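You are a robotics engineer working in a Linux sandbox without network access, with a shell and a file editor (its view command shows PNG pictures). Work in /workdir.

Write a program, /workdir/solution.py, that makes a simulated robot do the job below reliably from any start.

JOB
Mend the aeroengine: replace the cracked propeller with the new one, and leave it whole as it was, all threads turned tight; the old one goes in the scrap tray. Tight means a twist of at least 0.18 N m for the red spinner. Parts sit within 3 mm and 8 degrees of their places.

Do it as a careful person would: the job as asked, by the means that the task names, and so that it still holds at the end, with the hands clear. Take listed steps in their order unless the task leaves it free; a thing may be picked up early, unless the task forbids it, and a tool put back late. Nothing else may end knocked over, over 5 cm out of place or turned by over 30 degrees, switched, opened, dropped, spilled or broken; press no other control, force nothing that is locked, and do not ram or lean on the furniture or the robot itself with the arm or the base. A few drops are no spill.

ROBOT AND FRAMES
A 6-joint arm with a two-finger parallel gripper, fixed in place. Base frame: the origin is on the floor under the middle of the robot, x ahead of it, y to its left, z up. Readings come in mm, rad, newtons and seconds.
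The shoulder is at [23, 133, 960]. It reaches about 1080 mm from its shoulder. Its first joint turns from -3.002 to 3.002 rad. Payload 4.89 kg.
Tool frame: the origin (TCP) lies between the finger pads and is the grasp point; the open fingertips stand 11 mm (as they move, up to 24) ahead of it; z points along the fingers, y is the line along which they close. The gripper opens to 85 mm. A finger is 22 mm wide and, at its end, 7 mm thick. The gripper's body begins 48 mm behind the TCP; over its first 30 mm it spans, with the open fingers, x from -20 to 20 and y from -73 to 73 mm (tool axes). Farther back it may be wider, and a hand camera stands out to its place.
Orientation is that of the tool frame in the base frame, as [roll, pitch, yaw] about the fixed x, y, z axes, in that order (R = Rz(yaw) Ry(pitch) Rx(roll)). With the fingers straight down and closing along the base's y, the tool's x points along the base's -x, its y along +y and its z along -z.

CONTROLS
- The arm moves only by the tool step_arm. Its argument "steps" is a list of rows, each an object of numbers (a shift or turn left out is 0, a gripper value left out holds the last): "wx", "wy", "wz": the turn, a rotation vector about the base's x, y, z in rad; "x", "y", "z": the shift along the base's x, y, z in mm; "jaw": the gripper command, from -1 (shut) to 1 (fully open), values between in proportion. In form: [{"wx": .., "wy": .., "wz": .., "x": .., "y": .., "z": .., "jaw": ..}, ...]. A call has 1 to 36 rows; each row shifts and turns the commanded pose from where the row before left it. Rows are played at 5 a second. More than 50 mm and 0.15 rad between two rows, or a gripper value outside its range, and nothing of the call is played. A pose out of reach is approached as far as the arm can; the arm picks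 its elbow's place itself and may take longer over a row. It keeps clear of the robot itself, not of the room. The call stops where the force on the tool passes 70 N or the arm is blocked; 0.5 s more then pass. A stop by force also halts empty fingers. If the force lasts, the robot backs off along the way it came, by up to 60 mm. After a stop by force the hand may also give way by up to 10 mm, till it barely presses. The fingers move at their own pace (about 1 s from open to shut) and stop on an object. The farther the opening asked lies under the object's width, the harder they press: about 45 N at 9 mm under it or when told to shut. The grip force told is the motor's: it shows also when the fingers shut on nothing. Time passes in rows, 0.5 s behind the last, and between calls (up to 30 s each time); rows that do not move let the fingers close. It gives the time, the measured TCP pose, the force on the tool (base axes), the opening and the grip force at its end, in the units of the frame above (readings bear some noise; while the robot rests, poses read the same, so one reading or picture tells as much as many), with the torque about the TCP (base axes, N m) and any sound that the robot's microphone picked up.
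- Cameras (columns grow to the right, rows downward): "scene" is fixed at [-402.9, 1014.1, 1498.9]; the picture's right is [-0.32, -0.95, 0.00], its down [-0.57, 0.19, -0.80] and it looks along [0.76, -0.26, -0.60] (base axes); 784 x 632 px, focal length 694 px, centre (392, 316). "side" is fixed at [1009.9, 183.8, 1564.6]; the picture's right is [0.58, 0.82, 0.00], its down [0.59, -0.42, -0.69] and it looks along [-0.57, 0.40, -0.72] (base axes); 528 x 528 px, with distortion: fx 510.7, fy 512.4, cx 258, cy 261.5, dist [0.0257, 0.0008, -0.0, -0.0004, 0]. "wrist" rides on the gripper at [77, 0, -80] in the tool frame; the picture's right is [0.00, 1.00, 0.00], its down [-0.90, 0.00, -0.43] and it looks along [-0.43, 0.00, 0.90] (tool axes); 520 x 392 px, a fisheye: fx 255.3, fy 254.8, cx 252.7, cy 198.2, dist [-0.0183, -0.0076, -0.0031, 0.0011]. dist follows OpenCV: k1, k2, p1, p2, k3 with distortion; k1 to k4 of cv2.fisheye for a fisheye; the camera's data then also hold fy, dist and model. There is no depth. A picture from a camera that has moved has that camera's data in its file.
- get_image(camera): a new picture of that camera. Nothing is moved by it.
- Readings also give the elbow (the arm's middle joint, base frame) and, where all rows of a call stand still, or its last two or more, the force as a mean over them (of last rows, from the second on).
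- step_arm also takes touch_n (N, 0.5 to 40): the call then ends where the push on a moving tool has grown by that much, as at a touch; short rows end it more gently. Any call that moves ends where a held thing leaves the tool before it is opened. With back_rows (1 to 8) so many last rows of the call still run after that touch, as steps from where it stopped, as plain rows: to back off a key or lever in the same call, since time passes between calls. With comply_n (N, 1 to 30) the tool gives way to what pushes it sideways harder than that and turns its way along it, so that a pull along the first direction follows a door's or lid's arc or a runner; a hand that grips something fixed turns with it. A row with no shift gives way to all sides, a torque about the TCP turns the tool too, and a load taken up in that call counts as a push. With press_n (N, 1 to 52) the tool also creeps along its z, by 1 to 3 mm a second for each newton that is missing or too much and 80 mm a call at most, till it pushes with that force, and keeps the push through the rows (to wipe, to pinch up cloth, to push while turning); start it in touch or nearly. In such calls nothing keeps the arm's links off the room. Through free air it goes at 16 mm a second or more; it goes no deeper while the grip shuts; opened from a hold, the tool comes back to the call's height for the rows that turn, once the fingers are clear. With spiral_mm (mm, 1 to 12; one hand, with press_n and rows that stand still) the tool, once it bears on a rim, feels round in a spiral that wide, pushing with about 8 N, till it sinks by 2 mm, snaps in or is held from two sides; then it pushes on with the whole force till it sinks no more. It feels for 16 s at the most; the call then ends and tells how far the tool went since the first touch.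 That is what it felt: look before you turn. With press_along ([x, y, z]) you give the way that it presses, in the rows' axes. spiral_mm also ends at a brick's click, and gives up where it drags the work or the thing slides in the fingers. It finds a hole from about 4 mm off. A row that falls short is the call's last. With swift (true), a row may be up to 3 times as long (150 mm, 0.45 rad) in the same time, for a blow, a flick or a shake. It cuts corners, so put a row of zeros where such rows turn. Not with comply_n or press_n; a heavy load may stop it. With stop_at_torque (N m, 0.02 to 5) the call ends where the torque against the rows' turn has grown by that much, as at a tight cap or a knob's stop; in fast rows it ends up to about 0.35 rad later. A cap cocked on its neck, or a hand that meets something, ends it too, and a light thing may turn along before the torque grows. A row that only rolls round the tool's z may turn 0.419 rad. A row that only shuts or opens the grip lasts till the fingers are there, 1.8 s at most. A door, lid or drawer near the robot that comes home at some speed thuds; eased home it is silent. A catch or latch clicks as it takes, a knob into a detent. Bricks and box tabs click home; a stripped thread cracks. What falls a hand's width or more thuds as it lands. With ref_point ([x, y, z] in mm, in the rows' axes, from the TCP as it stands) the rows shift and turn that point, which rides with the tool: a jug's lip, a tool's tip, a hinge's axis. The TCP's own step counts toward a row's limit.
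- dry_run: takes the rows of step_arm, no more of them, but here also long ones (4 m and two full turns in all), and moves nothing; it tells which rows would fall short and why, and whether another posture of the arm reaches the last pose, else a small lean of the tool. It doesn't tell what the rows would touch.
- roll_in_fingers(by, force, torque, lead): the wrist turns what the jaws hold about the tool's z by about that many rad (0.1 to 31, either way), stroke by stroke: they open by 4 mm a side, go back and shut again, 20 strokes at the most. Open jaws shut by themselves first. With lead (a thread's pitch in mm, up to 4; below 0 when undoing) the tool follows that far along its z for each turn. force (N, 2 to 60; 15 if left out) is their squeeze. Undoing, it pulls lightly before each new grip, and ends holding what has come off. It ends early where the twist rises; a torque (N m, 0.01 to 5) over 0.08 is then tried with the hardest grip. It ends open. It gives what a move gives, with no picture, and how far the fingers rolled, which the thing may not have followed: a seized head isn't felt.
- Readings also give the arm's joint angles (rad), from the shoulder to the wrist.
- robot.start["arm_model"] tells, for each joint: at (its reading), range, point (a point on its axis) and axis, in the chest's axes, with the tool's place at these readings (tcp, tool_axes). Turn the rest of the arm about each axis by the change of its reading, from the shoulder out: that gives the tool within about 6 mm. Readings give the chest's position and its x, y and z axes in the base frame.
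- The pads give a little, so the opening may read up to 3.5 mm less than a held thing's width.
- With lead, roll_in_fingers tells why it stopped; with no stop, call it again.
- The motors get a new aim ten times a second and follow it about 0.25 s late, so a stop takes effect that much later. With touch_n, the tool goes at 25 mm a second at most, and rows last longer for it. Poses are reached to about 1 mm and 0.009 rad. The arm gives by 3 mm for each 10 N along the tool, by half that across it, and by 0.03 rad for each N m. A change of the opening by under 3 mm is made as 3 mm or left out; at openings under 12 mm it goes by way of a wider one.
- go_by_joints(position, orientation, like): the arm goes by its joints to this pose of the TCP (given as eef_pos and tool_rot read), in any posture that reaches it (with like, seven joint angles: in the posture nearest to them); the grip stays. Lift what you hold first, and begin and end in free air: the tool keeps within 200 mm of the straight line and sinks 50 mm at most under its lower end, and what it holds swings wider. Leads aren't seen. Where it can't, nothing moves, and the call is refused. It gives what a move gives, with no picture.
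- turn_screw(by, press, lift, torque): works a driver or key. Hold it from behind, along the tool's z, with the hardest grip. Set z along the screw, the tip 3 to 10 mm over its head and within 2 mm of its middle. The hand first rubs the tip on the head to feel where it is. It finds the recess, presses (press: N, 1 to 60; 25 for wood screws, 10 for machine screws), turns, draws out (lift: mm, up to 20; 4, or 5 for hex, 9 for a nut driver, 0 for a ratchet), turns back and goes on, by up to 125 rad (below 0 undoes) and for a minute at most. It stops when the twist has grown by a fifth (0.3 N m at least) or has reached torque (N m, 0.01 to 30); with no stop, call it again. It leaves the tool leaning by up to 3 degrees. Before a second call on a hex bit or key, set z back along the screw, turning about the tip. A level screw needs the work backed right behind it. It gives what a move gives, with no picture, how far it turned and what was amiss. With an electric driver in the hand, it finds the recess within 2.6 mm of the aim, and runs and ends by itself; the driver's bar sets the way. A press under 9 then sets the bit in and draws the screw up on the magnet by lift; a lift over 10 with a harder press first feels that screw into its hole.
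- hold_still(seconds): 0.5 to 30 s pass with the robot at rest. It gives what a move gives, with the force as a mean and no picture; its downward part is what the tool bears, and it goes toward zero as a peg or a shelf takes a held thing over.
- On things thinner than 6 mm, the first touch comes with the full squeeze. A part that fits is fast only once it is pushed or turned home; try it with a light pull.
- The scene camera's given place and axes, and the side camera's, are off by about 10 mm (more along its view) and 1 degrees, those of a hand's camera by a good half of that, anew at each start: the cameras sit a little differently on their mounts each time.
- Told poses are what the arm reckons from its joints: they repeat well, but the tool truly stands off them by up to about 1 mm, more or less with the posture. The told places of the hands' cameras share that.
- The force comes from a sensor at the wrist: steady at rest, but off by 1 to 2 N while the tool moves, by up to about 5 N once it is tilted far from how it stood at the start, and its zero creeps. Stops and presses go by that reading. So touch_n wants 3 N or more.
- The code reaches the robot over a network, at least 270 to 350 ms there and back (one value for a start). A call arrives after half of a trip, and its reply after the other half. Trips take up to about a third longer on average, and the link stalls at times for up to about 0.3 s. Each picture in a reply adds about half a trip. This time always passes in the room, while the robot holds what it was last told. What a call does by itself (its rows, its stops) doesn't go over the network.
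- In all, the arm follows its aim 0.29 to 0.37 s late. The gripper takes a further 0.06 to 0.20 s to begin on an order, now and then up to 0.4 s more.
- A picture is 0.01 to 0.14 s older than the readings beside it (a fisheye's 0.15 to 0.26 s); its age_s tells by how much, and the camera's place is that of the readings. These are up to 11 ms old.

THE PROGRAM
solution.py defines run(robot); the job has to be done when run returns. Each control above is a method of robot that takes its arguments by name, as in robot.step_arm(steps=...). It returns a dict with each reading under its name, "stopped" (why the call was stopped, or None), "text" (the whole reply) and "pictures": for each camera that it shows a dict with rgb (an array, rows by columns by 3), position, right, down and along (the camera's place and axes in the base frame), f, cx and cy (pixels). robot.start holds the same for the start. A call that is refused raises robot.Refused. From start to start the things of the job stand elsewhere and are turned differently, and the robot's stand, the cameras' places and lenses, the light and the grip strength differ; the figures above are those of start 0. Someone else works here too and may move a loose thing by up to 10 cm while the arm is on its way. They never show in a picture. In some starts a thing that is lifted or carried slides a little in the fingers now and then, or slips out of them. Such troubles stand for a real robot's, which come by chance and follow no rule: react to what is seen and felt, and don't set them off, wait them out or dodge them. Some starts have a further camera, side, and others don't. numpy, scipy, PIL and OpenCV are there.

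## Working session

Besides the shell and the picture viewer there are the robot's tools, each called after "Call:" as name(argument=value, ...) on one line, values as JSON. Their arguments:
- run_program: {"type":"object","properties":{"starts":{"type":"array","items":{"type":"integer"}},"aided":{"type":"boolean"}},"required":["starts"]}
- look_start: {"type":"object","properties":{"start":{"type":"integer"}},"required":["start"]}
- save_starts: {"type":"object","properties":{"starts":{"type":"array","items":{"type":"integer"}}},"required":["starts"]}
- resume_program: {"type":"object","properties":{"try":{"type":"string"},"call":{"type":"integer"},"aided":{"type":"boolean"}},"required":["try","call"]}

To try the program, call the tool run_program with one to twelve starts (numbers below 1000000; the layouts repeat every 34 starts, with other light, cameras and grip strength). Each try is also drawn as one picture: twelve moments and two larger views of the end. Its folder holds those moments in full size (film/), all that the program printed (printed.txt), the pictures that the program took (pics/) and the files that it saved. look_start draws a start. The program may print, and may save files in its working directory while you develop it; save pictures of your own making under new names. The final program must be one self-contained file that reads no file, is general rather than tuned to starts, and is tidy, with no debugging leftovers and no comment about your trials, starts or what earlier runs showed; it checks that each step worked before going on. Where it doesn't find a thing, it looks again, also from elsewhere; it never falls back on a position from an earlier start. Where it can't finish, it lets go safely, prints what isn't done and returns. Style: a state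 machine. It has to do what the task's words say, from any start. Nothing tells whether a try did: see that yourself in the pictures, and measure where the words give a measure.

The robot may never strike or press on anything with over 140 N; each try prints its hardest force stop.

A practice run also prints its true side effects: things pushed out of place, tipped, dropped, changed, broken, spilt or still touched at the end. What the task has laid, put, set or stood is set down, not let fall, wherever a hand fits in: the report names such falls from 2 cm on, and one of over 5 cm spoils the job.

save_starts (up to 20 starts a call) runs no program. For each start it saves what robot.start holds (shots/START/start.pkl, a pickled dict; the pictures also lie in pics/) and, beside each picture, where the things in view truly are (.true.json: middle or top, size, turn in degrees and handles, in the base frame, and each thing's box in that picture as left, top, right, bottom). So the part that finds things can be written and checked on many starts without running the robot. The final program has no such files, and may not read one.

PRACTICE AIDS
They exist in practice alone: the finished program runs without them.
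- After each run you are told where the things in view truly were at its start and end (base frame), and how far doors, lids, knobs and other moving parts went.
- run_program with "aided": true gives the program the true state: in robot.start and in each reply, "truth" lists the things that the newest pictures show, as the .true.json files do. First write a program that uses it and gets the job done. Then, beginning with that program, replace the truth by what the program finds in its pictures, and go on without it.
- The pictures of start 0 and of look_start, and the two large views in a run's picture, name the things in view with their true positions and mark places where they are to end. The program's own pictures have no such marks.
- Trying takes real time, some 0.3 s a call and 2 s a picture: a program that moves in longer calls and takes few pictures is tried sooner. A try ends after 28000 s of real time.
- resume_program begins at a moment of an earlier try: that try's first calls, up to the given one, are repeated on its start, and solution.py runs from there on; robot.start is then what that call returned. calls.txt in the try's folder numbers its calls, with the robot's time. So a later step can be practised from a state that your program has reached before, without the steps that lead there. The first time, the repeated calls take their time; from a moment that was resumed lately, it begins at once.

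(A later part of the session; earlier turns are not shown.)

```bash
cd /workdir && sed -n 1,600p solution.py
```

```text
"""Replaces the cracked propeller of a model aeroengine.

The hand camera finds the things by colour and fits their outlines; it is calibrated on the spot against the mat
and the engine. A state machine takes spinner, hub plate and cracked propeller off, lays the propeller in the scrap
tray, and mounts the new propeller, the plate and the spinner. Lengths are in mm, angles in rad.
"""
from dataclasses import dataclass
from functools import lru_cache
from itertools import islice, product

import cv2
import numpy as np
from scipy.ndimage import gaussian_filter, maximum_filter
from scipy.spatial.transform import Rotation


class Trouble(Exception):
    """A step did not work; the job looks again and goes on from what it finds."""


def cheapest(options):
    """The second of each pair (cost, option), in the order of the costs."""
    return [option for _, option in sorted(options, key=lambda pair: pair[0])]


# ---------------------------------------------------------------- geometry

UP = np.array([0.0, 0.0, 1.0])


def unit(v):
    v = np.asarray(v, float)
    return v / np.linalg.norm(v, axis=-1, keepdims=True)


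def turn(rotvec):
    return Rotation.from_rotvec(rotvec).as_matrix()


def about_z(angle):
    return turn([0.0, 0.0, angle])


def angle_of(axes):
    return Rotation.from_matrix(axes).as_rotvec()


def tipping(start, end):
    """The shortest turn that takes one direction into another."""
    axis = np.cross(start, end)
    size = np.linalg.norm(axis)
    return axis / max(size, 1e-9) * np.arctan2(size, start @ end)


def wrap(angle, period=2 * np.pi):
    return (angle + period / 2) % period - period / 2


class Pose:
    def __init__(self, place, axes=None):
        self.place = np.array(place, float)
        self.axes = np.eye(3) if axes is None else np.array(axes, float)

    def __matmul__(self, other):
        return Pose(self.out(other.place), self.axes @ other.axes)

    def inverse(self):
        return Pose(-self.place @ self.axes, self.axes.T)

    def out(self, points):
        return np.asarray(points, float) @ self.axes.T + self.place

    def into(self, points):
        return (np.asarray(points, float) - self.place) @ self.axes

    def nudged(self, change, axes=None):
        """Shifted and turned about its origin, along `axes` (its own if left out)."""
        axes = self.axes if axes is None else axes
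        change = np.asarray(change, float)
        return Pose(self.place + axes @ change[:3], turn(axes @ change[3:]) @ self.axes)

    def shifted(self, shift):
        return Pose(self.place + shift, self.axes)

    def at_height(self, z):
        return Pose([*self.place[:2], z], self.axes)

    def backed(self, distance):
        return self.shifted(-distance * self.axes[:, 2])

    def levelled(self):
        return Pose(self.place, turn(tipping(self.axes[:, 2], UP)) @ self.axes)

    def apart(self, other):
        """The level distance to another pose."""
        return np.linalg.norm((self.place - other.place)[:2])

    @property
    def yaw(self):
        return np.arctan2(self.axes[1, 0], self.axes[0, 0])

    @property
    def tilt(self):
        return np.arccos(min(1.0, abs(self.axes[2, 2])))


def ring(radius, z, count, x=0.0):
    angle = np.arange(count) * 2 * np.pi / count
    return np.stack([x + radius * np.cos(angle), radius * np.sin(angle), np.full(count, float(z))], -1)


def sides(corners):
    return list(zip(corners, np.roll(corners, -1, 0)))


def rectangle(half):
    return sides(np.array([(-1, -1), (1, -1), (1, 1), (-1, 1)]) * half)


def dotted(lines, spacing):
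    return np.vstack([np.linspace(start, end, int(np.linalg.norm(end - start) / spacing) + 1, endpoint=False)
                      for start, end in lines])


# ---------------------------------------------------------------- shape of the hand

DOWN = np.diag([1.0, -1.0, -1.0])
FULL_GAP = 85.0
# Balls (x, y, z, radius) round the gripper's body and the camera.
HAND_BALLS = np.array([(0, 0, -105, 45), (0, 0, -135, 45), (0, 0, -170, 46), (0, 0, -205, 48), (0, 0, -242, 52),
                       (78, 0, -92, 27), (52, 0, -104, 26)], float)


def fingertip(gap):
    """How far the fingertips stand ahead of the TCP at this opening."""
    return 24.0 - 57.2 * (1 - np.sqrt(1 - ((gap / 2 - 6.2) / 57.2) ** 2))


def finger_pieces(gap):
    """Points on the convex pieces of the fingers and the palm, in the tool frame; the two fingertips come first."""
    pad, tip, knuckle = gap / 2, fingertip(gap), 61 + 0.14 * gap
    outlines = [
        (11, [(pad, tip), (pad + 7.5, tip), (pad + 7.5, tip - 38), (pad, tip - 38)]),
        (14, [(pad + 1, tip - 38), (pad + 14, tip - 36), (pad + 31, tip - 50), (pad + 1, tip - 52)]),
        (14, [(pad + 31, tip - 50), (knuckle, -70), (knuckle, -82), (30, -85), (pad + 10, tip - 52)]),
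        (20, [(pad, tip - 42), (pad + 12, tip - 42), (20, -80), (6, -80)]),
        (20, [(0, -63), (42, -63), (42, -85), (0, -85)])]
    return [np.array([(x, side * y, z) for x in np.linspace(-half, half, 4)
                      for y, z in dotted(sides(np.array(outline, float)), 8)])
            for half, outline in outlines for side in (-1, 1)]


@lru_cache(maxsize=None)
def hand_balls(gap):
    points = np.vstack(finger_pieces(gap))
    return np.vstack([np.column_stack([points, np.zeros(len(points))]), HAND_BALLS])


def fingertip_corners(gap):
    """The corners of both fingertips, finger by finger."""
    return np.array([[(x, side * (gap / 2 + y), fingertip(gap)) for x in (-11, 11) for y in (0, 7.5)]
                     for side in (-1, 1)])


# ---------------------------------------------------------------- cameras

class View:
    """A picture with its camera; `mount` corrects the told place (shift and turn), `gains` the colour cast."""

    def __init__(self, picture, mount=np.zeros(6), gains=1.0):
        self.smooth = cv2.GaussianBlur(np.float32(picture["rgb"]) * np.float32(gains), (0, 0), 0.8)
        self.focal = np.array([picture["f"], picture.get("fy", picture["f"])], float)
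        self.middle = np.array([picture["cx"], picture["cy"]], float) - 0.5
        self.fisheye = picture.get("model") == "fisheye"
        self.dist = np.zeros(5)
        if picture.get("dist") is not None:
            self.dist[:len(picture["dist"])] = picture["dist"]
        axes = np.array([picture["right"], picture["down"], picture["along"]], float).T
        self.told = Pose(picture["position"], Rotation.from_matrix(axes).as_matrix())
        self.camera = self.told.nudged(mount)
        self.valid = np.ones(self.smooth.shape[:2], np.uint8)
        if self.fisheye:
            rows, cols = np.indices(self.valid.shape)
            self.valid[np.hypot(cols - self.middle[0], rows - self.middle[1]) > 1.02 * self.focal[0]] = 0

    def hide(self, points):
        """Marks what a convex body covers as not valid."""
        outline = cv2.convexHull(self.project(points).astype(np.float32))
        cv2.fillConvexPoly(self.valid, np.round(outline).astype(np.int32), 0)

    def _stretch(self, angle):
        k, a2 = self.dist, angle * angle
        return 1 + a2 * (k[0] + a2 * (k[1] + a2 * (k[2] + a2 * k[3])))

    def project(self, points):
        c = self.camera.into(points)
        if self.fisheye:
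            radius = np.maximum(np.hypot(c[..., 0], c[..., 1]), 1e-9)
            angle = np.arctan2(radius, c[..., 2])
            flat = c[..., :2] * (angle * self._stretch(np.minimum(angle, 1.4)) / radius)[..., None]
        else:
            flat = c[..., :2] / np.maximum(c[..., 2:], 1e-3)
            r2 = np.minimum((flat ** 2).sum(-1, keepdims=True), 1.0)
            flat = flat * (1 + r2 * (self.dist[0] + r2 * self.dist[1]))
        return flat * self.focal + self.middle

    @staticmethod
    def sample(image, pixels):
        pixels = np.clip(np.asarray(pixels), -1e4, 1e4).astype(np.float32)
        lead = pixels.shape[:-1]
        flat = pixels.reshape(-1, 2)
        padded = np.pad(flat, ((0, 512 - len(flat) % 512), (0, 0))).reshape(-1, 512, 2)
        values = cv2.remap(image, padded, None, cv2.INTER_LINEAR)
        return values.reshape((-1,) + image.shape[2:])[:len(flat)].reshape(lead + image.shape[2:])

    def sees(self, points):
        return self.sample(self.valid, self.project(points)) > 0

    def shows(self, pose):
        """Whether a thing there would be near enough, and well within the picture."""
        offset = self.camera.into(pose.place)
        return np.linalg.norm(offset) < 400 and unit(offset)[2] > 0.7

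    def along_ray(self, pose, z):
        """The pose at another height that shows at the same place in the picture."""
        ray = pose.place - self.camera.place
        return pose.shifted(ray * (z - pose.place[2]) / ray[2])

    def colours(self, points):
        return self.sample(self.smooth, self.project(points))


# ---------------------------------------------------------------- fitting outlines to pictures

ANY, DARKER = np.zeros(3), -np.ones(3) / 2
REDDER, TEALER = np.array([0.7, -1.4, 0.0]), np.array([-1.5, 1.5, 0.0])
OPPONENT = np.array([[0.4, 0.4, 0.4], [1.0, -1.0, 0.0], [0.4, 0.4, -0.8]]).T


def edge(points, along, tint=ANY):
    """Rows of edge points, their direction (inside on the left) and the colour step expected inward."""
    return np.hstack(np.broadcast_arrays(points, along, tint))


def line_edge(start, end, count, tint=ANY):
    start, end = np.array(start, float), np.array(end, float)
    return edge(start + np.outer((np.arange(count) + 0.5) / count, end - start), unit(end - start), tint)


def ring_edge(radius, z, count, x=0.0, tint=ANY):
    return edge(ring(radius, z, count, x), np.cross(UP, ring(1, 0, count)), tint)


def convex_edge(cloud, eye, count, tint):
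    """The silhouette of a convex body about the origin."""
    look = unit(-eye)
    first = unit(np.cross(look, [0.3, 0.9, 0.1]))
    side = ring(1, 0, count)[:, :2] @ np.array([first, np.cross(first, look)])
    offset = cloud - eye
    points = cloud[np.argmax((offset @ side.T) / (offset @ look)[:, None], 0)]
    return edge(points, np.cross(side, look), tint)


class Sighting:
    """A model's edges as one picture shows them, and the colour edges that lie near them."""

    def __init__(self, view, model, pose, reach):
        edges = model(pose.into(view.camera.place))
        self.count = len(edges)
        edges = edges[view.sees(pose.out(edges[:, :3]))]
        self.view, self.points = view, edges[:, :3]
        pixels = view.project(pose.out(self.points))
        along = view.project(pose.out(self.points + 0.1 * edges[:, 3:6])) - pixels
        self.normals = unit(along[:, ::-1] * [-1, 1] + 1e-12)
        steps = np.arange(-np.ceil(2 * reach) - 3, np.ceil(2 * reach) + 4) / 2
        colours = view.sample(view.smooth, pixels[:, None] + steps[:, None] * self.normals[:, None])
        step = colours[:, :-4] - colours[:, 4:]
        tinted = np.einsum("ndc,nc->nd", step, edges[:, 6:])
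        strength = np.where(edges[:, 6:].any(1, keepdims=True), tinted, np.linalg.norm(step @ OPPONENT, axis=-1))
        strength = strength / (colours.mean((1, 2))[:, None] + 25)
        left, here, right = strength[:, :-2], strength[:, 1:-1], strength[:, 2:]
        offsets = steps[3:-3] + 0.25 * (right - left) / np.maximum(2 * here - left - right, 1e-9)
        worth = np.where((here > left) & (here >= right), np.clip(here, 0, None), 0)
        worth = worth / (worth + 0.12)
        best = np.argmax(worth * np.exp(-0.5 * (steps[3:-3] / (0.7 * reach)) ** 2), 1)[:, None]
        self.weights = np.take_along_axis(worth, best, 1)[:, 0]
        self.offsets = np.where(self.weights > 0, np.take_along_axis(offsets, best, 1)[:, 0], 0)
        self.targets = (pixels * self.normals).sum(1) + self.offsets

    def misses(self, pose):
        return (self.view.project(pose.out(self.points)) * self.normals).sum(1) - self.targets


def fit_edges(layout, spread, reaches):
    """Finds the numbers x, each about 0 by `spread`, for which layout(x) = [(view, model, pose)] fits best.

    Returns x and the share of the edges that the pictures confirm.
    """
    spread = np.array(spread, float)
    free = np.flatnonzero(spread)
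    x = np.zeros(len(spread))

    def misses(at):
        return np.concatenate([seen.misses(pose) for seen, (_, _, pose) in zip(sightings, layout(at))])

    for reach in reaches:
        sightings = [Sighting(view, model, pose, reach) for view, model, pose in layout(x)]
        trust = np.concatenate([seen.weights for seen in sightings])
        if len(trust) < 8:
            return x, 0.0
        miss = misses(x)
        slopes = np.stack([(misses(x + 1e-3 * spread * np.eye(len(x))[k]) - miss) / 1e-3 for k in free], 1)
        change = np.zeros(len(free))
        for scale in np.geomspace(reach, max(0.5, reach / 5), 6):
            weighted = slopes.T * trust ** 2 / (1 + ((miss + slopes @ change) / scale) ** 2) ** 2
            change = -np.linalg.solve(weighted @ slopes + np.eye(len(free)), weighted @ miss + x[free] / spread[free])
        x[free] += change * spread[free]
    sightings = [Sighting(view, model, pose, 1.5) for view, model, pose in layout(x)]
    confirmed = np.concatenate([np.minimum(seen.weights / 0.55, 1) * (np.abs(seen.offsets) < 1) for seen in sightings])
    return x, confirmed.sum() / max(len(confirmed), 0.6 * sightings[0].count)


def fit_pose(views, model, guess, spread, axes=None, reaches=(6, 4, 3, 2, 1.5)):
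    x, quality = fit_edges(lambda x: [(view, model, guess.nudged(x, axes)) for view in views], spread, reaches)
    return guess.nudged(x, axes), quality


# ---------------------------------------------------------------- shapes of the things

MAT_HALF, MAT_THICK = np.array([275.0, 110.0]), 9.0
TRAY_HALF, TRAY_HEIGHT, TRAY_FLOOR = np.array([103.0, 45.5]), 24.0, 4.0
LEAFLET_HALF, LEAFLET_DEEP, LEAFLET_TOP = 210.0, 193.0, np.array([140.0, 262.0])
SPINNER_RADIUS, SPINNER_HALF = 15.0, 17.7
PLATE_RADIUS, PLATE_HALF = 17.0, 4.5
BLADE_REACH, BLADE_WIDTHS, HUB_HALF = 84.0, (6.0, 24.0), np.array([16.0, 13.0, 7.0])
HUB_HOLES = ((4.4, 14, 0), (2.4, 8, -11), (2.4, 8, 11))
# Sections of a blade: distance from the middle, half chord, half thickness, pitch angle.
BLADE = np.array([[20, 8.8, 4.0, 0.67], [30, 10.0, 3.0, 0.55], [42, 12.3, 2.4, 0.43], [55, 12.7, 2.0, 0.35],
                  [68, 11.1, 1.8, 0.27], [76, 8.6, 1.7, 0.25], [82, 4.2, 1.6, 0.22]])
# The engine, from the middle of its foot.
CYLINDER_STEP = 2 * np.pi / 7
FOOT_RADIUS, FLANGE_TOP, SHAFT_TOP = 66.3, 88.0, 122.0
ROCKER_PLACE, ROCKER_HALF = np.array([74.9, 7.0, 65.0]), np.array([3.0, 3.7])


def slab_edge(half, low, high, eye, tint):
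    edges = []
    for start, end in rectangle(half):
        along = unit(end - start)
        z = low if (eye[:2] - start) @ [along[1], -along[0]] > 0 else high
        edges.append(line_edge([*start, z], [*end, z], int(np.linalg.norm(end - start) / 15), tint))
    return np.vstack(edges)


def mat_model(eye):
    return slab_edge(MAT_HALF, -MAT_THICK, 0.0, eye, TEALER)


def tray_model(eye):
    return slab_edge(TRAY_HALF, 1.0, TRAY_HEIGHT - 1.5, eye, ANY)


def leaflet_model(eye):
    """From the front corner next to the mat; x points to the mat, y to the back."""
    return np.vstack([line_edge([0, 0, 0], [0, LEAFLET_DEEP, 0], 16), line_edge([-150, 0, 4], [0, 0, 4], 10),
                      line_edge([0, 0, 4], [0, *(0.7 * LEAFLET_TOP)], 12)])


def rocker_edges():
    """The bright caps at the ends of the seven cylinders."""
    rows = []
    for k, side in product(range(7), (-1, 1)):
        rocker = Pose(np.zeros(3), about_z(k * CYLINDER_STEP)) @ Pose(ROCKER_PLACE * [1, side, 1])
        rows += [line_edge(rocker.out([*start, 0]), rocker.out([*end, 0]), 2, -DARKER)
                 for start, end in rectangle(ROCKER_HALF)[:3]]
    return np.vstack(rows)


ROCKER_EDGES = rocker_edges()


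def engine_model(eye):
    foot = ring_edge(FOOT_RADIUS, 2.5, 49, tint=-TEALER)
    return np.vstack([ROCKER_EDGES, foot[foot[:, :2] @ eye[:2] > -1000]])


SPINNER_SKIN = np.vstack([ring(SPINNER_RADIUS, -SPINNER_HALF, 48)] + [
    ring(SPINNER_RADIUS * np.cos(a) ** 1.3, SPINNER_HALF - 23.4 * (1 - np.sin(a)), 48)
    for a in np.linspace(0, np.pi / 2, 14)])


def spinner_model(eye):
    return convex_edge(SPINNER_SKIN, eye, 40, REDDER)


def plate_model(eye):
    face = np.vstack([ring_edge(PLATE_RADIUS, PLATE_HALF, 36), ring_edge(4.3, PLATE_HALF, 14)])
    return face if unit(eye)[2] > 0.4 else face[:1]  # from the side, any line would pass for it


def blade_skin():
    """Rings of points round both blades."""
    reach = np.linspace(BLADE[0, 0], BLADE[-1, 0], 16)
    chord, thick, pitch = (np.interp(reach, BLADE[:, 0], BLADE[:, k])[:, None] for k in (1, 2, 3))
    circle = ring(1, 0, 24)
    across = (chord * circle[:, 0] + 1j * thick * circle[:, 1]) * np.exp(1j * pitch)
    one = np.stack(np.broadcast_arrays(reach[:, None], across.real, across.imag), -1)
    return np.stack([one, one * [-1, -1, 1]])


BLADE_SKIN = blade_skin()


def blades_model(eye):
    side = np.cross([1, 0, 0], -eye)
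    edges = []
    for blade in BLADE_SKIN:
        offset = blade - eye
        bearing = (offset @ side) / -(offset[..., 1:] @ eye[1:])
        for pick, way in ((bearing.argmax(1), -1), (bearing.argmin(1), 1)):
            points = blade[np.arange(len(blade)), pick]
            along = unit(np.gradient(points, axis=0))
            edges.append(edge(points, way * along * np.sign(along[:, :1])))
        end = np.sign(blade[0, 0, 0])
        edges += 3 * [edge([[end * BLADE_REACH, 0, 0]], [0, end, 0])]
    return np.vstack(edges)


def propeller_model(eye):
    if eye[2] < 0:  # it looks the same from below
        return propeller_model(eye * [1, -1, -1]) * [1, -1, -1, 1, -1, -1, 1, 1, 1]
    long, wide, top = HUB_HALF
    near = np.copysign(wide, eye[1])
    edges = [blades_model(eye)]
    if eye[2] > 0.25 * np.linalg.norm(eye):
        edges += [ring_edge(radius, top, count, x, DARKER) for radius, count, x in HUB_HOLES]
        edges += [line_edge([*start, top], [*end, top], 8) for start, end in rectangle(HUB_HALF[:2])]
    else:
        edges += [line_edge([-long, near, top], [long, near, top], 8)]
    if abs(eye[1]) > wide:
        edges += [line_edge([-long, near, -top], [long, near, -top], 8)]
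    if abs(eye[1]) > eye[2]:
        edges += [line_edge([x, near, -top], [x, near, top], 4) for x in (-long, long)]
    return np.vstack(edges)


# ---------------------------------------------------------------- finding things by colour and outline

# Colours: log(red / green), log(blue / green) and log(green), then how far each may be off.
TEAL, WOOD = (-0.43, -0.08, 4.63, 0.26, 0.32, 9), (0.37, -0.47, 4.5, 0.16, 0.20, 9)
GREY = (0.08, -0.10, 4.5, 0.14, 0.18, 9)
RED, YELLOW = (1.30, -0.25, 4.5, 0.55, 0.50, 9), (0.24, -1.10, 4.9, 0.20, 0.58, 9)
OCHRE, BROWN = (0.31, -0.55, 4.7, 0.16, 0.24, 0.7), (0.41, -0.34, 3.7, 0.17, 0.19, 0.65)


def likeness(rgb, colour):
    logs = np.log(rgb + 4)
    traits = np.concatenate([logs[..., ::2] - logs[..., 1:2], logs[..., 1:2]], -1)
    return 1 / (1 + (((traits - colour[:3]) / colour[3:]) ** 2).sum(-1) ** 2)


def patch(xs, ys, mirrored=False):
    points = np.array(list(product(xs, ys)), float)
    return np.vstack([points, -points]) if mirrored else points


def rings(*radii):
    return np.vstack([ring(radius, 0, 24)[:, :2] for radius in radii])


def spokes(radii, widths, phase):
    return np.vstack([patch(radii, widths) @ about_z((k + phase) * CYLINDER_STEP)[:2, :2].T for k in range(7)])


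def blades_pattern(colour, weight):
    reach = np.arange(10, 70, 4)
    return [(patch(reach, (-6, 0, 6), True), colour, weight),
            (patch(reach, (-20, -16, 16, 20), True), colour, -0.6 * weight),
            (patch((74, 78, 82), (-3, 0, 3), True), colour, -0.2 * weight)]


@dataclass(frozen=True, eq=False)
class Kind:
    """How a thing looks: its edges, and patches of colour (points, colour, weight) at `height` over its origin."""
    name: str
    model: object
    pattern: list
    height: float
    period: float = 0.0
    step: float = 2.0


MAT_FACE = patch(np.arange(-265, 266, 10), np.arange(-100, 101, 10))
MAT = Kind("mat", mat_model, [(MAT_FACE, TEAL, 1), (MAT_FACE, WOOD, -1),
                              (dotted(rectangle(MAT_HALF + 15), 10), TEAL, -1)], 0, np.pi, 10)
TRAY = Kind("scrap tray", tray_model, [(patch(np.arange(-95, 96, 10), np.arange(-38, 39, 9.5)), GREY, 1),
                                       (dotted(rectangle(TRAY_HALF + 14), 10), GREY, -1)], TRAY_HEIGHT / 2, np.pi, 4)
LEAFLET = Kind("leaflet", leaflet_model, [
    (patch((-25, -15, -5), np.arange(5, 190, 8)), GREY, 1), (patch((5, 12), np.arange(-10, 200, 8)), GREY, -0.7),
    (patch(np.arange(-60, 0, 8), (-14, -6)), GREY, -0.3)], 0, 2 * np.pi, 3)
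ENGINE = Kind("engine", engine_model, [(spokes((40, 50, 60, 70), (-6, 0, 6), 0), GREY, 1),
                                       (spokes((60, 70, 80), (-6, 0, 6), 0.5), GREY, -1)], 60, CYLINDER_STEP)
SPINNER = Kind("spinner", spinner_model, [(rings(4, 8, 12), RED, 1), (rings(26), RED, -1)], 0)
PLATE = Kind("hub plate", plate_model, [(rings(8, 11, 14), GREY, 1), (rings(23), GREY, -1)], PLATE_HALF)
OLD = Kind("cracked propeller", propeller_model, blades_pattern(BROWN, 1), 1, np.pi)
NEW = Kind("new propeller", propeller_model, blades_pattern(OCHRE, 0.45) + [
    (patch((73, 76, 79), (-2, 0, 2), True), YELLOW, 0.55), (patch((72, 78), (-18, 18), True), YELLOW, -0.35)], 1, np.pi)


def colour_match(views, kind, pose):
    """How well the pictures show the thing's colours there, from 0 to 1."""
    total = 0.0
    for points, colour, weight in kind.pattern:
        points = pose.out(np.column_stack([points, np.full(len(points), kind.height)]))
        values = np.concatenate([likeness(view.colours(points[view.sees(points)]), colour) for view in views])
        total += weight * values.sum() / max(len(values), len(points) / 2)
    return total * (2 - np.cos(pose.tilt) if kind.period else 1)  # a propeller on edge shows little of itself


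def candidates(views, kind, middle, half, count, yaws=None):
    """The level poses within `half` of the pose `middle`, along its axes, whose colours match best."""
    size = max(np.abs(points).max() for points, _, _ in kind.pattern)
    xs, ys = (np.arange(-reach - size, reach + size, kind.step) for reach in half)
    cells = np.stack([*np.meshgrid(xs, ys), np.zeros((len(ys), len(xs)))], -1)
    points = middle.out(cells) + kind.height * UP
    above = [(view.colours(points), view.sees(points)) for view in views]
    seen = np.maximum(sum(valid for _, valid in above), 1)
    maps = {colour: (sum(likeness(rgb, colour) * valid for rgb, valid in above) / seen).astype(np.float32)
            for _, colour, _ in kind.pattern}
    if yaws is None:
        yaws = np.arange(0, kind.period or 1e-3, min(0.06, 2 * kind.step / size))
    centre = int(1.2 * size / kind.step) + 2
    scores = np.zeros((len(yaws),) + seen.shape, np.float32)
    for (k, yaw), colour in product(enumerate(yaws), maps):
        kernel = np.zeros((2 * centre + 1, 2 * centre + 1), np.float32)
        for spots, _, weight in (part for part in kind.pattern if part[1] == colour):
            cols, rows = np.round(about_z(yaw)[:2, :2] @ spots.T / kind.step).astype(int) + centre
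            np.add.at(kernel, (rows, cols), weight / len(spots))
        scores[k] += cv2.filter2D(maps[colour], -1, kernel, borderType=cv2.BORDER_CONSTANT)
    best = np.where((np.abs(cells[..., :2]) <= half).all(-1), scores.max(0), 0)
    found = []
    while len(found) < count and best.max() > 0.15:
        cell = np.unravel_index(best.argmax(), best.shape)
        found.append(middle @ Pose(cells[cell], about_z(yaws[scores[(slice(None), *cell)].argmax()])))
        best[np.linalg.norm(cells - cells[cell], axis=-1) < 20] = 0
    return found


# ---------------------------------------------------------------- the arm

UPPER_ARM, FOREARM, WRIST_SIDE, WRIST_BEND, WRIST_TO_TCP = 425.0, 392.0, 134.0, 100.0, 242.0
ROLL_LIMIT, SPARE_REACH = 2.85, 3.0


class Arm:
    def __init__(self, robot):
        self.robot = robot
        start = robot.start
        self.shoulder = np.add(start["chest position"], start["arm_model"]["point"][0])
        self.held = 0.0  # the width of what the fingers hold
        self.read(start)
        self.camera_on_tool = self.tool.inverse() @ View(start["pictures"]["wrist"]).told
        self.mount, self.gains = np.zeros(6), np.ones(3)

    def read(self, reply):
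        self.tool = Pose(reply["eef_pos"], Rotation.from_euler("xyz", reply["tool_rot"]).as_matrix())
        self.gap = float(np.clip(reply["finger_gap"], 0, FULL_GAP))
        self.squeeze, self.moment = reply["gripper_force"], np.array(reply["moment"])
        stopped = reply["stopped"] or ""
        if self.held and (self.gap < 0.3 * self.held or "held thing left" in stopped):
            self.held = 0.0
            raise Trouble("the part slipped out of the fingers")
        return stopped

    def look(self):
        view = View(self.robot.get_image(camera="wrist")["pictures"]["wrist"], self.mount, self.gains)
        self.tool = view.told @ self.camera_on_tool.inverse()
        for piece in finger_pieces(self.gap):
            view.hide(self.tool.out(piece))
        return view

    def swing(self, place):
        """The first joint's angle that puts the wrist there."""
        x, y = (place - self.shoulder)[:2]
        return np.arctan2(y, x) - np.arcsin(WRIST_SIDE / max(np.hypot(x, y), WRIST_SIDE))

    def inward(self, pose):
        """The level direction from there to the shoulder."""
        return unit((self.shoulder - pose.place) * [1, 1, 0])

    def posture(self, tool):
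        """Reach to spare, the last joint's angle, and balls round wrist and forearm."""
        along = tool.axes[:, 2]
        wrist = tool.place - WRIST_TO_TCP * along
        left = about_z(self.swing(wrist))[:, 1]
        outward = unit(np.cross(along, left))
        bend = wrist - WRIST_BEND * outward
        end = bend - WRIST_SIDE * left
        span = np.linalg.norm(end - self.shoulder)
        back = (self.shoulder - end) / span
```

```bash
cd /workdir && sed -n 600,1130p solution.py
```

```text
        back = (self.shoulder - end) / span
        rise = np.arccos(np.clip((span ** 2 + FOREARM ** 2 - UPPER_ARM ** 2) / (2 * span * FOREARM), -1, 1))
        elbow = end + FOREARM * (turn(rise * left) @ back)
        centres = np.vstack([np.linspace(wrist, bend, 3), np.linspace(bend, end, 4), np.linspace(end, elbow, 10)])
        roll = np.arctan2(np.cross(-outward, tool.axes[:, 0]) @ -along, -outward @ tool.axes[:, 0])
        return UPPER_ARM + FOREARM - span, roll, np.column_stack([centres, np.full(len(centres), 48.0)])

    def upright(self, place, roll=0.0):
        """The tool straight down, with the camera toward the robot and then turned by `roll`."""
        place = np.array(place, float)
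        return Pose(place, about_z(self.swing(place) + np.pi + roll) @ DOWN)

    def behind(self, tool, distance):
        """The pose backed along the fingers by this distance, or as far as the arm reaches."""
        while distance > 2 and self.posture(tool.backed(distance))[0] < SPARE_REACH + 1:
            distance -= 2
        return tool.backed(distance)

    def way(self, start, goal, step, turn_step):
        """Poses on the line to the goal, turning the way round that the last joint allows."""
        leans = [tipping(-UP, pose.axes[:, 2]) for pose in (start, goal)]
        yaws = [Pose(pose.place, turn(-lean) @ pose.axes).yaw for pose, lean in zip((start, goal), leans)]
        swung = wrap(self.swing(goal.place) - self.swing(start.place))
        expected = swung + self.posture(goal)[1] - self.posture(start)[1]
        spin = expected + wrap(yaws[1] - yaws[0] - expected)
        count = int(max(np.linalg.norm(goal.place - start.place) / step,
                        (abs(spin) + np.linalg.norm(leans[1] - leans[0])) / turn_step)) + 1
        return [Pose(start.place + t * (goal.place - start.place),
                     turn(leans[0] + t * (leans[1] - leans[0])) @ about_z(yaws[0] + t * spin) @ DOWN)
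                for t in np.arange(1, count + 1) / count]

    def move(self, goal, step=30.0, **guards):
        """Goes straight to the goal; returns why it stopped short, if it did."""
        poses = [self.tool] + self.way(self.tool, goal, step, min(0.14, step / 100))
        rows = [dict(zip(("x", "y", "z", "wx", "wy", "wz"),
                         map(float, [*(after.place - before.place), *angle_of(after.axes @ before.axes.T)])))
                for before, after in zip(poses, poses[1:])] + [{"x": 0.0}]
        for first in range(0, len(rows), 36):
            stopped = self.read(self.robot.step_arm(steps=rows[first:first + 36], **guards))
            if stopped:
                return stopped
        return ""

    def go(self, goal, step=30.0, **guards):
        stopped = self.move(goal, step, **guards)
        if stopped:
            raise Trouble(f"a move was cut short ({stopped})")

    def settle(self, goal):
        """Goes the last bit, and once more if the arm stands off."""
        for _ in range(3):
            if np.linalg.norm(goal.place - self.tool.place) < 0.4 and \
                    np.linalg.norm(angle_of(goal.axes @ self.tool.axes.T)) < 0.006:
                return
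            self.go(goal, 8)

    def feel(self, distance, force=4.0):
        """Goes down until it touches; tells whether it did."""
        return bool(self.move(self.tool.shifted(-distance * UP), 2.0, touch_n=force))

    def stay(self, rows=3, **guards):
        return self.read(self.robot.step_arm(steps=[{"x": 0.0}] * rows, **guards))

    def draw_back(self, distance):
        """Backs off along the fingers, giving way where something binds."""
        goal = self.behind(self.tool, distance)
        for _ in range(4):
            left = (self.tool.place - goal.place) @ goal.axes[:, 2]
            if not self.move(self.tool.backed(left), 5.0, touch_n=7):
                return
            self.stay(comply_n=2)
        raise Trouble("the hand is caught")

    def set_gap(self, gap):
        self.held = 0.0
        self.read(self.robot.step_arm(steps=[{"jaw": float(2 * min(gap / FULL_GAP, 1) - 1)}]))
        self.stay(1)

    def close(self, *widths):
        """Shuts the fingers; tells whether they hold something about this wide, or between two widths."""
        self.set_gap(0)
        if self.squeeze > 5 and min(widths) - 4.5 < self.gap < max(widths) + 4.5:
            self.held = min(widths)
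        return self.held > 0

    def roll(self, direction, squeeze, torque):
        """Turns what the jaws hold along its thread until the robot tells of an end."""
        self.held = 0.0
        for _ in range(3):
            stopped = self.read(self.robot.roll_in_fingers(
                by=31 * direction, force=squeeze, torque=torque, lead=THREAD_PITCH * direction))
            if stopped:
                return stopped
        return "it turns without end"

    def twist(self, width, aim):
        """Grips hard and turns the tightening way, bit by bit; returns the twist that was borne at two rests."""
        self.stay(5)
        unloaded, twists = self.moment[2], [0.0, 0.0]
        for _ in range(36 if self.close(width) else 0):
            stroke = 0.01 if self.moment[2] - unloaded > aim else 0.05
            if twists[0] > aim or self.read(self.robot.step_arm(steps=[{"wz": -stroke}])):
                break
            twists = sorted(twists + [self.moment[2] - unloaded])[1:]
        return twists[0]


# ---------------------------------------------------------------- what stands where

THREAD_PITCH, THREAD_LENGTH = 1.25, 5.5
WORK_AREA = MAT_HALF + 50


@dataclass(frozen=True, eq=False)
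class Part:
    """A part of the stack: its looks, and the height of its middle on the engine."""
    kind: Kind
    half: np.ndarray  # half sizes where it is gripped
    core: np.ndarray  # close points where it is gripped
    skin: np.ndarray  # sparse points all over it
    seat: float

    @property
    def round(self):
        return not self.kind.period

    @property
    def turns(self):
        """The turns about its axis that leave it the same, the smallest first."""
        return sorted(np.radians(np.arange(-180, 180, 18 if self.round else 180)), key=abs)


PROPELLER_CORE = np.vstack([BLADE_SKIN.reshape(-1, 3)] + [
    (x, y, z) for x in np.linspace(-16, 16, 17) for y, z in dotted(rectangle(HUB_HALF[1:]), 1)])
PLATE_CORE = np.vstack([ring(PLATE_RADIUS, z, 48) for z in np.linspace(-PLATE_HALF, PLATE_HALF, 10)])
SPINNER_CORE = np.vstack([ring(SPINNER_RADIUS, z, 48) for z in np.arange(12) - SPINNER_HALF] + [SPINNER_SKIN])
PROPELLER_SKIN = np.vstack([BLADE_SKIN[:, ::3, ::6].reshape(-1, 3), list(product((-1, 1), repeat=3)) * HUB_HALF])
OLD_PROPELLER, NEW_PROPELLER = (
    Part(kind, HUB_HALF, PROPELLER_CORE, PROPELLER_SKIN, FLANGE_TOP + HUB_HALF[2]) for kind in (OLD, NEW))
HUB_PLATE = Part(PLATE, np.array([PLATE_RADIUS, PLATE_RADIUS, PLATE_HALF]), PLATE_CORE,
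                 PLATE_CORE.reshape(-1, 48, 3)[::9, ::4].reshape(-1, 3), NEW_PROPELLER.seat + HUB_HALF[2] + PLATE_HALF)
RED_SPINNER = Part(SPINNER, np.array([SPINNER_RADIUS, SPINNER_RADIUS, SPINNER_HALF]), SPINNER_CORE,
                   SPINNER_SKIN.reshape(-1, 48, 3)[::2, ::4].reshape(-1, 3), HUB_PLATE.seat + PLATE_HALF + SPINNER_HALF)
MENDED = [NEW_PROPELLER, HUB_PLATE, RED_SPINNER]
PARTS = MENDED + [OLD_PROPELLER]


def outside(excess):
    return np.linalg.norm(np.maximum(excess, 0), axis=-1) + np.minimum(excess.max(-1), 0)


def box(pose, middle, half):
    return lambda points: outside(np.abs(pose.into(points) - middle) - half)


def post(pose, radius, low, high):
    def distance(points):
        x, y, z = pose.into(points).T
        return outside(np.stack([np.hypot(x, y) - radius, np.maximum(z - high, low - z)], -1))
    return distance


class World:
    """The poses of the things as last seen, and the parts that sit on the engine."""

    def __init__(self):
        self.mat = self.tray = self.leaflet = self.engine = None
        self.pin_angle = 0.0
        self.stack = {OLD_PROPELLER: 0.0, HUB_PLATE: 0.0, RED_SPINNER: 0.0}  # and how far each is above its seat
        self.loose = {}

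    @property
    def level(self):
        return self.mat.place[2]

    def seat(self, part):
        return self.engine @ Pose(part.seat * UP, about_z(self.pin_angle))

    def pose_of(self, part):
        return self.seat(part).shifted(self.stack[part] * UP) if part in self.stack else self.loose.get(part)

    def forget(self, part):
        self.stack.pop(part, None)
        self.loose.pop(part, None)

    @property
    def wanted(self):
        """The part that goes on the shaft next, once the cracked propeller is off."""
        return None if OLD_PROPELLER in self.stack else next((part for part in MENDED if part not in self.stack), None)

    def in_tray(self, part):
        pose = self.loose.get(part)
        return pose is not None and (np.abs(self.tray.into(pose.out(part.skin))[:, :2]) < TRAY_HALF).all()

    def floor(self, points, border=0.0):
        """The height of the bench, the mat or the tray's floor under each point."""
        on_mat, in_tray = ((np.abs(pose.into(points)[..., :2]) < half).all(-1)
                           for pose, half in ((self.mat, MAT_HALF + border), (self.tray, TRAY_HALF)))
        return self.level + np.where(in_tray, TRAY_FLOOR, np.where(on_mat, 0, -MAT_THICK))

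    def leaflet_solids(self):
        """Its slanting sheet and the stand behind it."""
        if self.leaflet is None:
            return []
        slope, half = np.arctan2(*LEAFLET_TOP), np.linalg.norm(LEAFLET_TOP) / 2
        sheet = self.leaflet.nudged([-LEAFLET_HALF, 0, 0, -slope, 0, 0])
        return [box(sheet, (0, 2, half), (LEAFLET_HALF + 6, 9, half + 6)),
                box(self.leaflet, (-LEAFLET_HALF, 0.75 * LEAFLET_DEEP, 0), (LEAFLET_HALF - 70, 50, 170))]

    def obstacles(self, but=None):
        """Distance functions of everything that the hand has to keep off."""
        engine = self.engine
        solids = [post(engine, FOOT_RADIUS, 0, 16), post(engine, 35, 0, 76), post(engine, 18, 0, FLANGE_TOP),
                  post(engine, 4, 0, SHAFT_TOP)]
        solids += [box(engine.nudged([0, 0, 0, 0, 0, k * CYLINDER_STEP]), (54, 0, 50), (25, 14, 19)) for k in range(7)]
        if self.tray:
            solids += [box(self.tray, (*(0.97 * (start + end) / 2), 0), (*(np.abs(end - start) / 2 + 2), TRAY_HEIGHT))
                       for start, end in rectangle(TRAY_HALF)]
        solids += self.leaflet_solids()
        for part in (part for part in PARTS if part is not but and self.pose_of(part)):
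            pose, (_, wide, high) = self.pose_of(part), part.half
            solids.append(post(pose, wide, -high, high) if part.round else box(pose, 0, (BLADE_REACH, wide, high)))
        return solids

    def resting(self, part, pose):
        """The pose level on whatever lies under it."""
        return pose.levelled().at_height(self.floor(pose.place) + part.half[2])

    def propped(self, pose):
        """Whether a loose part there is borne by more than the floor."""
        return pose.place[2] > self.level + TRAY_HEIGHT

    def mat_margin(self, points):
        """How far within the mat's edge the points lie."""
        return -(np.abs(self.mat.into(points)[..., :2]) - MAT_HALF).max(-1)


# ---------------------------------------------------------------- reading the pictures

LEVEL = [4, 4, 0, 0, 0, 0.06]
WIDE = (12, 9, 6, 4, 3, 2, 1.5)
SURE, LIKELY, MOVED_BY = 0.82, 0.72, 120.0


def best_fit(views, kind, guesses, spread, axes=None, reaches=(6, 4, 3, 2, 1.5), least=0.55, colour=0.2, margin=0.0):
    """The best of the fits from these guesses, if the pictures bear it out, and its quality.

    A later guess has to be better than an earlier one by `margin`.
    """
    best = None
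    for guess in guesses:
        pose, quality = fit_pose(views, kind.model, guess, spread, axes, reaches)
        if quality > least + (margin if best else 0) and colour_match(views, kind, pose) > colour:
            best, least = pose, quality
            if quality > SURE:
                break
    return best, least


def spot_mat(views, middle, half, levels):
    """Roughly where the mat is; its y points away from the robot."""
    found = [pose for z in levels for pose in candidates(views, MAT, middle.at_height(z), half, 1)]
    if not found:
        return None
    mat = max(found, key=lambda pose: colour_match(views, MAT, pose))
    return mat if mat.axes[:, 1] @ mat.place > 0 else mat.nudged([0, 0, 0, 0, 0, np.pi])


def fit_mat(views, mat):
    guesses = [mat.nudged([x, 0, 0, 0, 0, 0]) for x in (0, -25, 25)]
    return best_fit(views, MAT, guesses, [20, 20, 25, 0, 0, 0.08], reaches=(20, 16) + WIDE, least=0.5)[0]


def white_balance(views, mat):
    """The gains that give the mat its proper colour in these pictures."""
    face = mat.out(np.column_stack([MAT_FACE, np.zeros(len(MAT_FACE))]))
    colours = np.vstack([view.colours(face[view.sees(face)]) for view in views])
    proper = np.exp(TEAL[2] + np.array([TEAL[0], 0, TEAL[1]])) - 4
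    return proper / np.median(colours[likeness(colours, TEAL) > 0.3], 0)


def find_leaflet(views, world):
    ahead = world.mat @ Pose([-MAT_HALF[0] - 80, -MAT_HALF[1], 3 - MAT_THICK])
    guesses = candidates(views, LEAFLET, ahead, (90, 110), 3, np.arange(-0.3, 0.31, 0.03))
    return best_fit(views, LEAFLET, guesses, [6, 10, 0, 0, 0, 0.04], reaches=WIDE[1:], least=0.5, colour=0.45)[0]


def find_fixture(views, world, kind, last, least):
    """Tray or engine: at first anywhere on the mat; then where it was, unless outline and colours say otherwise."""
    if last is None:
        guesses = candidates(views, kind, world.mat, WORK_AREA, 4)
        return best_fit(views, kind, guesses, LEVEL, reaches=WIDE[1:], least=least + 0.05, colour=0.3)[0]
    pose, quality = best_fit(views, kind, [last], LEVEL, least=least, colour=0.15)
    if quality < 0.7:
        guesses = candidates(views, kind, last, (MOVED_BY, MOVED_BY), 4)
        colour = max(0.3, colour_match(views, kind, pose or last) + 0.1)
        pose = best_fit(views, kind, guesses, LEVEL, reaches=WIDE[1:], least=quality + 0.15, colour=colour)[0] or pose
    return pose and Pose(pose.place, about_z(last.yaw + wrap(pose.yaw - last.yaw, kind.period)))


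def find_pin_angle(views, world):
    """The drive pins lie along the cracked propeller."""
    hub = world.engine.shifted(OLD_PROPELLER.seat * UP)
    guess = max((hub.nudged([0, 0, 0, 0, 0, a]) for a in np.arange(0, np.pi, 0.03)),
                key=lambda pose: colour_match(views, OLD, pose))
    pose, quality = fit_pose(views, blades_model, guess, [0.5, 0.5, 0.5, 0, 0, 0.06])
    return wrap(pose.yaw - hub.yaw, np.pi) if quality > 0.5 else None


def calibrate(views, world, mount, level_spread):
    """Fits the hand camera's mount, the mat and the engine to pictures from several sides."""
    def poses(x):
        return world.mat.nudged([*x[6:9], 0, 0, x[9]]), world.engine.nudged([*x[10:12], x[8], 0, 0, x[12]])

    def layout(x):
        mat, engine = poses(x)
        for view in views:
            view.camera = view.told.nudged(mount + x[:6])
        shown = ((mat_model, mat), (engine_model, engine), (spinner_model, engine.shifted(RED_SPINNER.seat * UP)))
        return [(view, model, pose) for view in views for model, pose in shown]

    spread = [6, 6, 10, 0.012, 0.012, 0.012, 10, 10, level_spread, 0.03, 10, 10, 0.05]
    x, quality = fit_edges(layout, spread, (24, 20, 16) + WIDE + (1.5,))
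    if quality < 0.6:
        raise Trouble("the pictures of the engine do not agree")
    world.mat, world.engine = poses(x)
    return mount + x[:6]


def find_on_shaft(view, world, part):
    """How far above its seat the part sits on the shaft, if it does."""
    seat = world.seat(part)
    guesses = [seat.shifted(z * UP) for z in np.arange(0, SHAFT_TOP + part.half[2] - part.seat + 3, 4)]
    spread = [0.7, 0.7, 3, 0.02, 0.02, 0 if part.round else 0.08]
    pose, _ = best_fit([view], part.kind, guesses, spread, least=0.55, colour=0.3)
    if pose is None or pose.apart(seat) > 3.5 or pose.place[2] < seat.place[2] - 3.5:
        return None
    return max(pose.place[2] - seat.place[2], 0.0)


def fit_askew(views, world, part, spots, least, colour):
    """Fits a part that may lie at any slant."""
    if part is RED_SPINNER:
        swing, slants = [0.3, 0.15, 0], [(yaw, 1.7, 0) for yaw in np.arange(0, 2 * np.pi, 0.8)]
    elif part is HUB_PLATE:
        swing, slants = [0.2, 0.2, 0], list(product(np.arange(0, 2 * np.pi, 0.53), (0.4, 0.8, 1.2), [0]))
    else:
        swing, slants = [0.3, 0.1, 0.06], [(0, 0, roll) for roll in (0.35, -0.35, 0.7, -0.7, 1.15, -1.15, np.pi / 2)]
        slants += product([0], (0.3, -0.3), (0, 0.5, -0.5))
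    guesses = spots + [spot @ Pose(0 * UP, axes)
                       for spot in spots for axes in Rotation.from_euler("ZYX", slants).as_matrix()]
    pose, _ = best_fit(views, part.kind, guesses, [4, 4, 3, *swing], reaches=WIDE[1:], least=least, colour=colour)
    if pose is None:
        return None
    pose, _ = fit_pose(views, part.kind.model, pose, [10, 10, 10, *swing], reaches=(3, 2, 1.5))
    middle = pose.out(part.skin[np.abs(part.skin[:, 0]) <= part.half[0]])
    return views[0].along_ray(pose, pose.place[2] + max(0, (world.floor(middle, -3) - middle[:, 2]).max()))


def fit_loose(view, world, part, spots, least, colour):
    """Fits a part that lies about: level, or else askew."""
    flat = [view.along_ray(spot.levelled(), world.level + floor + part.half[2])
            for spot in spots for floor in (0, -MAT_THICK, TRAY_FLOOR)]
    flat = [pose for pose in flat if abs(world.resting(part, pose).place[2] - pose.place[2]) < 1]
    spread = [4, 4, 0, 0, 0, 0 if part.round else 0.06]
    pose, quality = best_fit([view], part.kind, flat, spread, least=min(least, LIKELY), colour=colour)
    if pose and quality > SURE:
        return pose
    return fit_askew([view], world, part, spots, max(least, quality + 0.08) if pose else least, colour) or pose


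def find_loose(view, world, part, area=WORK_AREA, least=SURE):
    """A loose part: where it was last, or else anywhere in the area round the mat's middle, off the engine."""
    last = world.loose.get(part)
    pose = last and fit_loose(view, world, part, [last], 0.62, 0.15)
    if pose is None:
        yaws = [last.yaw - world.mat.yaw] if last and part.round else None
        spots = candidates([view], part.kind, world.mat.shifted(part.half[2] * UP), area, 10, yaws)
        hidden = FOOT_RADIUS + (part.half[1] if part.round else 0)
        spots = [spot for spot in spots if spot.apart(world.engine) > FOOT_RADIUS and
                 view.along_ray(spot, world.level + ROCKER_PLACE[2]).apart(world.engine) > hidden]
        pose = fit_loose(view, world, part, spots[:4], least, 0.35)
    return pose


def find_fallen(views, world, part):
    """A part that has fallen on the engine: sought where pictures from several sides agree on its colour."""
    points = world.engine.place + np.moveaxis(np.mgrid[-140:141:4, -140:141:4, 0:140:4], 0, -1)
    colour = part.kind.pattern[0][1]
    solid = np.mean([likeness(view.colours(points), colour) * view.sees(points) for view in views], 0)
    solid = gaussian_filter(solid, part.half[1] / 12) - gaussian_filter(solid, part.half[1] / 3)

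    def line(yaw, pitch):
        axes = about_z(yaw) @ turn([0, pitch, 0])
        shifts = np.round(np.outer(np.arange(-16, 17, 2), axes[:, 0])).astype(int)
        score = sum(np.roll(solid, shift, (0, 1, 2)) for shift in shifts)
        return -score.max(), Pose(points[np.unravel_index(score.argmax(), score.shape)], axes)

    if part.round:
        peaks = solid == maximum_filter(solid, 5)
        options = zip(-solid[peaks], map(Pose, points[peaks]))
    else:
        options = [min((line(yaw, pitch) for yaw in np.arange(0, np.pi, 0.13)), key=lambda option: option[0])
                   for pitch in np.arange(-1, 1.1, 0.2)]
    return fit_askew(views, world, part, cheapest(options)[:8], SURE if part.round else 0.6, 0.3)


def squeezed(grip, flat_on_blade):
    """The part's pose in the tool frame once the pads have centred it; on a blade's faces they also turn it."""
    axes = grip.axes
    if flat_on_blade:
        along = grip.into([0, 0, fingertip(0)])[0]
        pitch = np.sign(along) * np.interp(abs(along), BLADE[:, 0], BLADE[:, 3])
        chord = axes @ [0, np.cos(pitch), np.sin(pitch)]
        axes = turn(tipping(chord, unit(chord * [1, 0, 1]))) @ axes
    return Pose(grip.place * [1, 0, 1], axes)


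def find_in_hand(view, tool, part, grip):
    """The part's pose in the tool frame; the pads may have squared it, and it may have slid between them."""
    across = grip.axes[:, 1]
    flush = tipping(across, np.array([0, np.sign(across[1]), 0]))
    if part.round:
        flush = tipping(grip.axes[:, 2], unit(grip.axes[:, 2] * [1, 0, 1]))
    grips = [Pose(grip.place * [1, 0, 1], turn(share * flush) @ grip.axes)
             for share in ((1, 0.5, 0) if np.linalg.norm(flush) > 0.1 else (1,))]
    slides = [(0, 0, 0), *np.vstack([np.eye(3), -np.eye(3)]) * (5, 5, 0.15), (0, 0, 0.3), (0, 0, -0.3)]
    guesses = [(tool @ held).nudged([x, 0, z, 0, pitch, 0], tool.axes) for x, z, pitch in slides for held in grips]
    spread = [3, 0.7, 2, 0.01 if len(grips) == 1 else 0.1, 0.03 if part.round else 0.1, 0 if part.round else 0.01]
    pose, _ = best_fit([view], part.kind, guesses, spread, tool.axes, WIDE[1:], least=0.5, colour=0.0, margin=0.15)
    return pose and tool.inverse() @ pose


# ---------------------------------------------------------------- planning

GRASP_ROOM, TRAVEL_ROOM = 4.0, 10.0
APPROACH, TOE, LEAST_BITE = 55.0, 2.0, 3.0
PLAYS = (18.0, 10.0)
LEANS, TIPPED = (0.9, 0.6, 0.3), 0.15
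PITCHES, ROLLS = np.radians(np.arange(-50, 51, 10)), np.radians(np.arange(-21, 22, 7))
CLUTTER_FROM, CLUTTER_HEIGHT = 150.0, 50.0


@dataclass
class Station:
    """Where the tool takes a part or lets it go, how wide the fingers open there, and how far they drag it."""
    tool: Pose
    opening: float
    slide: np.ndarray = None

    def matches(self, other):
        change = self.tool.inverse() @ other.tool
        return np.linalg.norm(change.place) < 4 and np.linalg.norm(angle_of(change.axes)) < 0.1 and \
            abs(self.opening - other.opening) < 3


class Planner:
    def __init__(self, arm, world):
        self.arm, self.world = arm, world
        self.last_parking = Pose(np.zeros(3))

    def rooms(self, tool, gap, solids, load=None):
        """How far hand, wrist and load keep off each obstacle and the bench; minus infinity if out of reach."""
        spare, roll, links = self.arm.posture(tool)
        if spare < SPARE_REACH or abs(roll) > ROLL_LIMIT:
            return np.full(len(solids) + 1, -np.inf)
        balls = hand_balls(round(gap))
        if load is not None:
            balls = np.vstack([balls, np.column_stack([load, np.zeros(len(load))])])
        points, radii = np.vstack([tool.out(balls[:, :3]), links[:, :3]]), np.append(balls[:, 3], links[:, 3])
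        _, back, height = self.world.mat.into(points).T
        over_bench = (height - radii - CLUTTER_HEIGHT * (back + radii > CLUTTER_FROM))[radii > 0]
        return np.array([(solid(points) - radii).min() for solid in solids] + [over_bench.min()])

    def winding(self, tool):
        """A cost for turning the last joint far from its middle, or from where it is."""
        roll = self.arm.posture(tool)[1]
        return 0.02 * abs(roll) + 0.006 * abs(roll - self.arm.posture(self.arm.tool)[1])

    def first_clear(self, stations, solids, load=None, room=GRASP_ROOM):
        """The first of these stations that the hand can come to along its fingers."""
        for station in stations:
            way = (station.tool.backed(3), self.arm.behind(station.tool, APPROACH), station.tool.backed(APPROACH / 2))
            if all(self.rooms(tool, station.opening, solids, load).min() > room for tool in way):
                return station
        return None

    def release(self, tools, width, solids, load=None):
        return self.first_clear((Station(tool, width + play) for tool in tools for play in PLAYS), solids, load)

    def route(self, goal, load=None):
        """Stops on the lowest clear way to the goal."""
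        arm, start, solids = self.arm, self.arm.tool, self.world.obstacles()
        ends = np.array([self.rooms(pose, arm.gap, solids, load) for pose in (start, goal)])
        needed = np.where(np.isfinite(ends), np.minimum(ends - 1, TRAVEL_ROOM), TRAVEL_ROOM).min(0)

        def clear(first, second):
            return all((self.rooms(pose, arm.gap, solids, load) > needed).all()
                       for pose in arm.way(first, second, 12, 0.12))

        def exits(pose, other, z):
            """Poses up there that it gets to freely; pulling in or leaning gains reach."""
            inward, rise = arm.inward(pose), max(z - pose.place[2], 0)
            onward = (other.place - pose.place) * [1, 1, 0] / max(pose.apart(other), 1)
            asides = ((0 * UP, 0), (25 * inward, 0), (0 * UP, 0.15), (60 * inward, 0), (0 * UP, 0.3), (120 * inward, 0),
                      (30 * onward, 0), (70 * onward, 0))
            stops = (pose.nudged([*(rise * way + aside), *(lean * np.cross(UP, inward))], np.eye(3))
                     for aside, lean in asides for way in (UP, pose.axes[:, 2] / pose.axes[2, 2]))
            return islice((stop for stop in stops if clear(pose, stop)), 5)

        if clear(start, goal):
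            return [goal]
        for z in self.world.level + np.array([120, 150, 170, 190, 220, 260]):
            for first, second in product(exits(start, goal, z), exits(goal, start, z)):
                if clear(first, second):
                    return [first, second, goal]
        raise Trouble("there is no clear way")

    def retreat(self):
        """How far the hand may back off along its fingers without brushing the leaflet."""
        tool, solids = self.arm.tool, self.world.leaflet_solids()
        distances = np.arange(0, APPROACH + 1, 5)
        rooms = np.array([self.rooms(self.arm.behind(tool, d), self.arm.gap, solids).min() for d in distances])
        return distances[rooms >= min(rooms[0], GRASP_ROOM)].max()

    def viewpoint(self, place, height, roll, load=None):
        """A pose from which the hand camera looks down on the place."""
        solids = self.world.obstacles()
        for pull, more in product(range(0, 200, 20), (0, 0.4, -0.4)):
            tool = self.arm.upright([*place[:2], self.world.level + height], roll + more)
            tool = tool.shifted(pull * self.arm.inward(tool) - 20 * tool.axes[:, 0])
```

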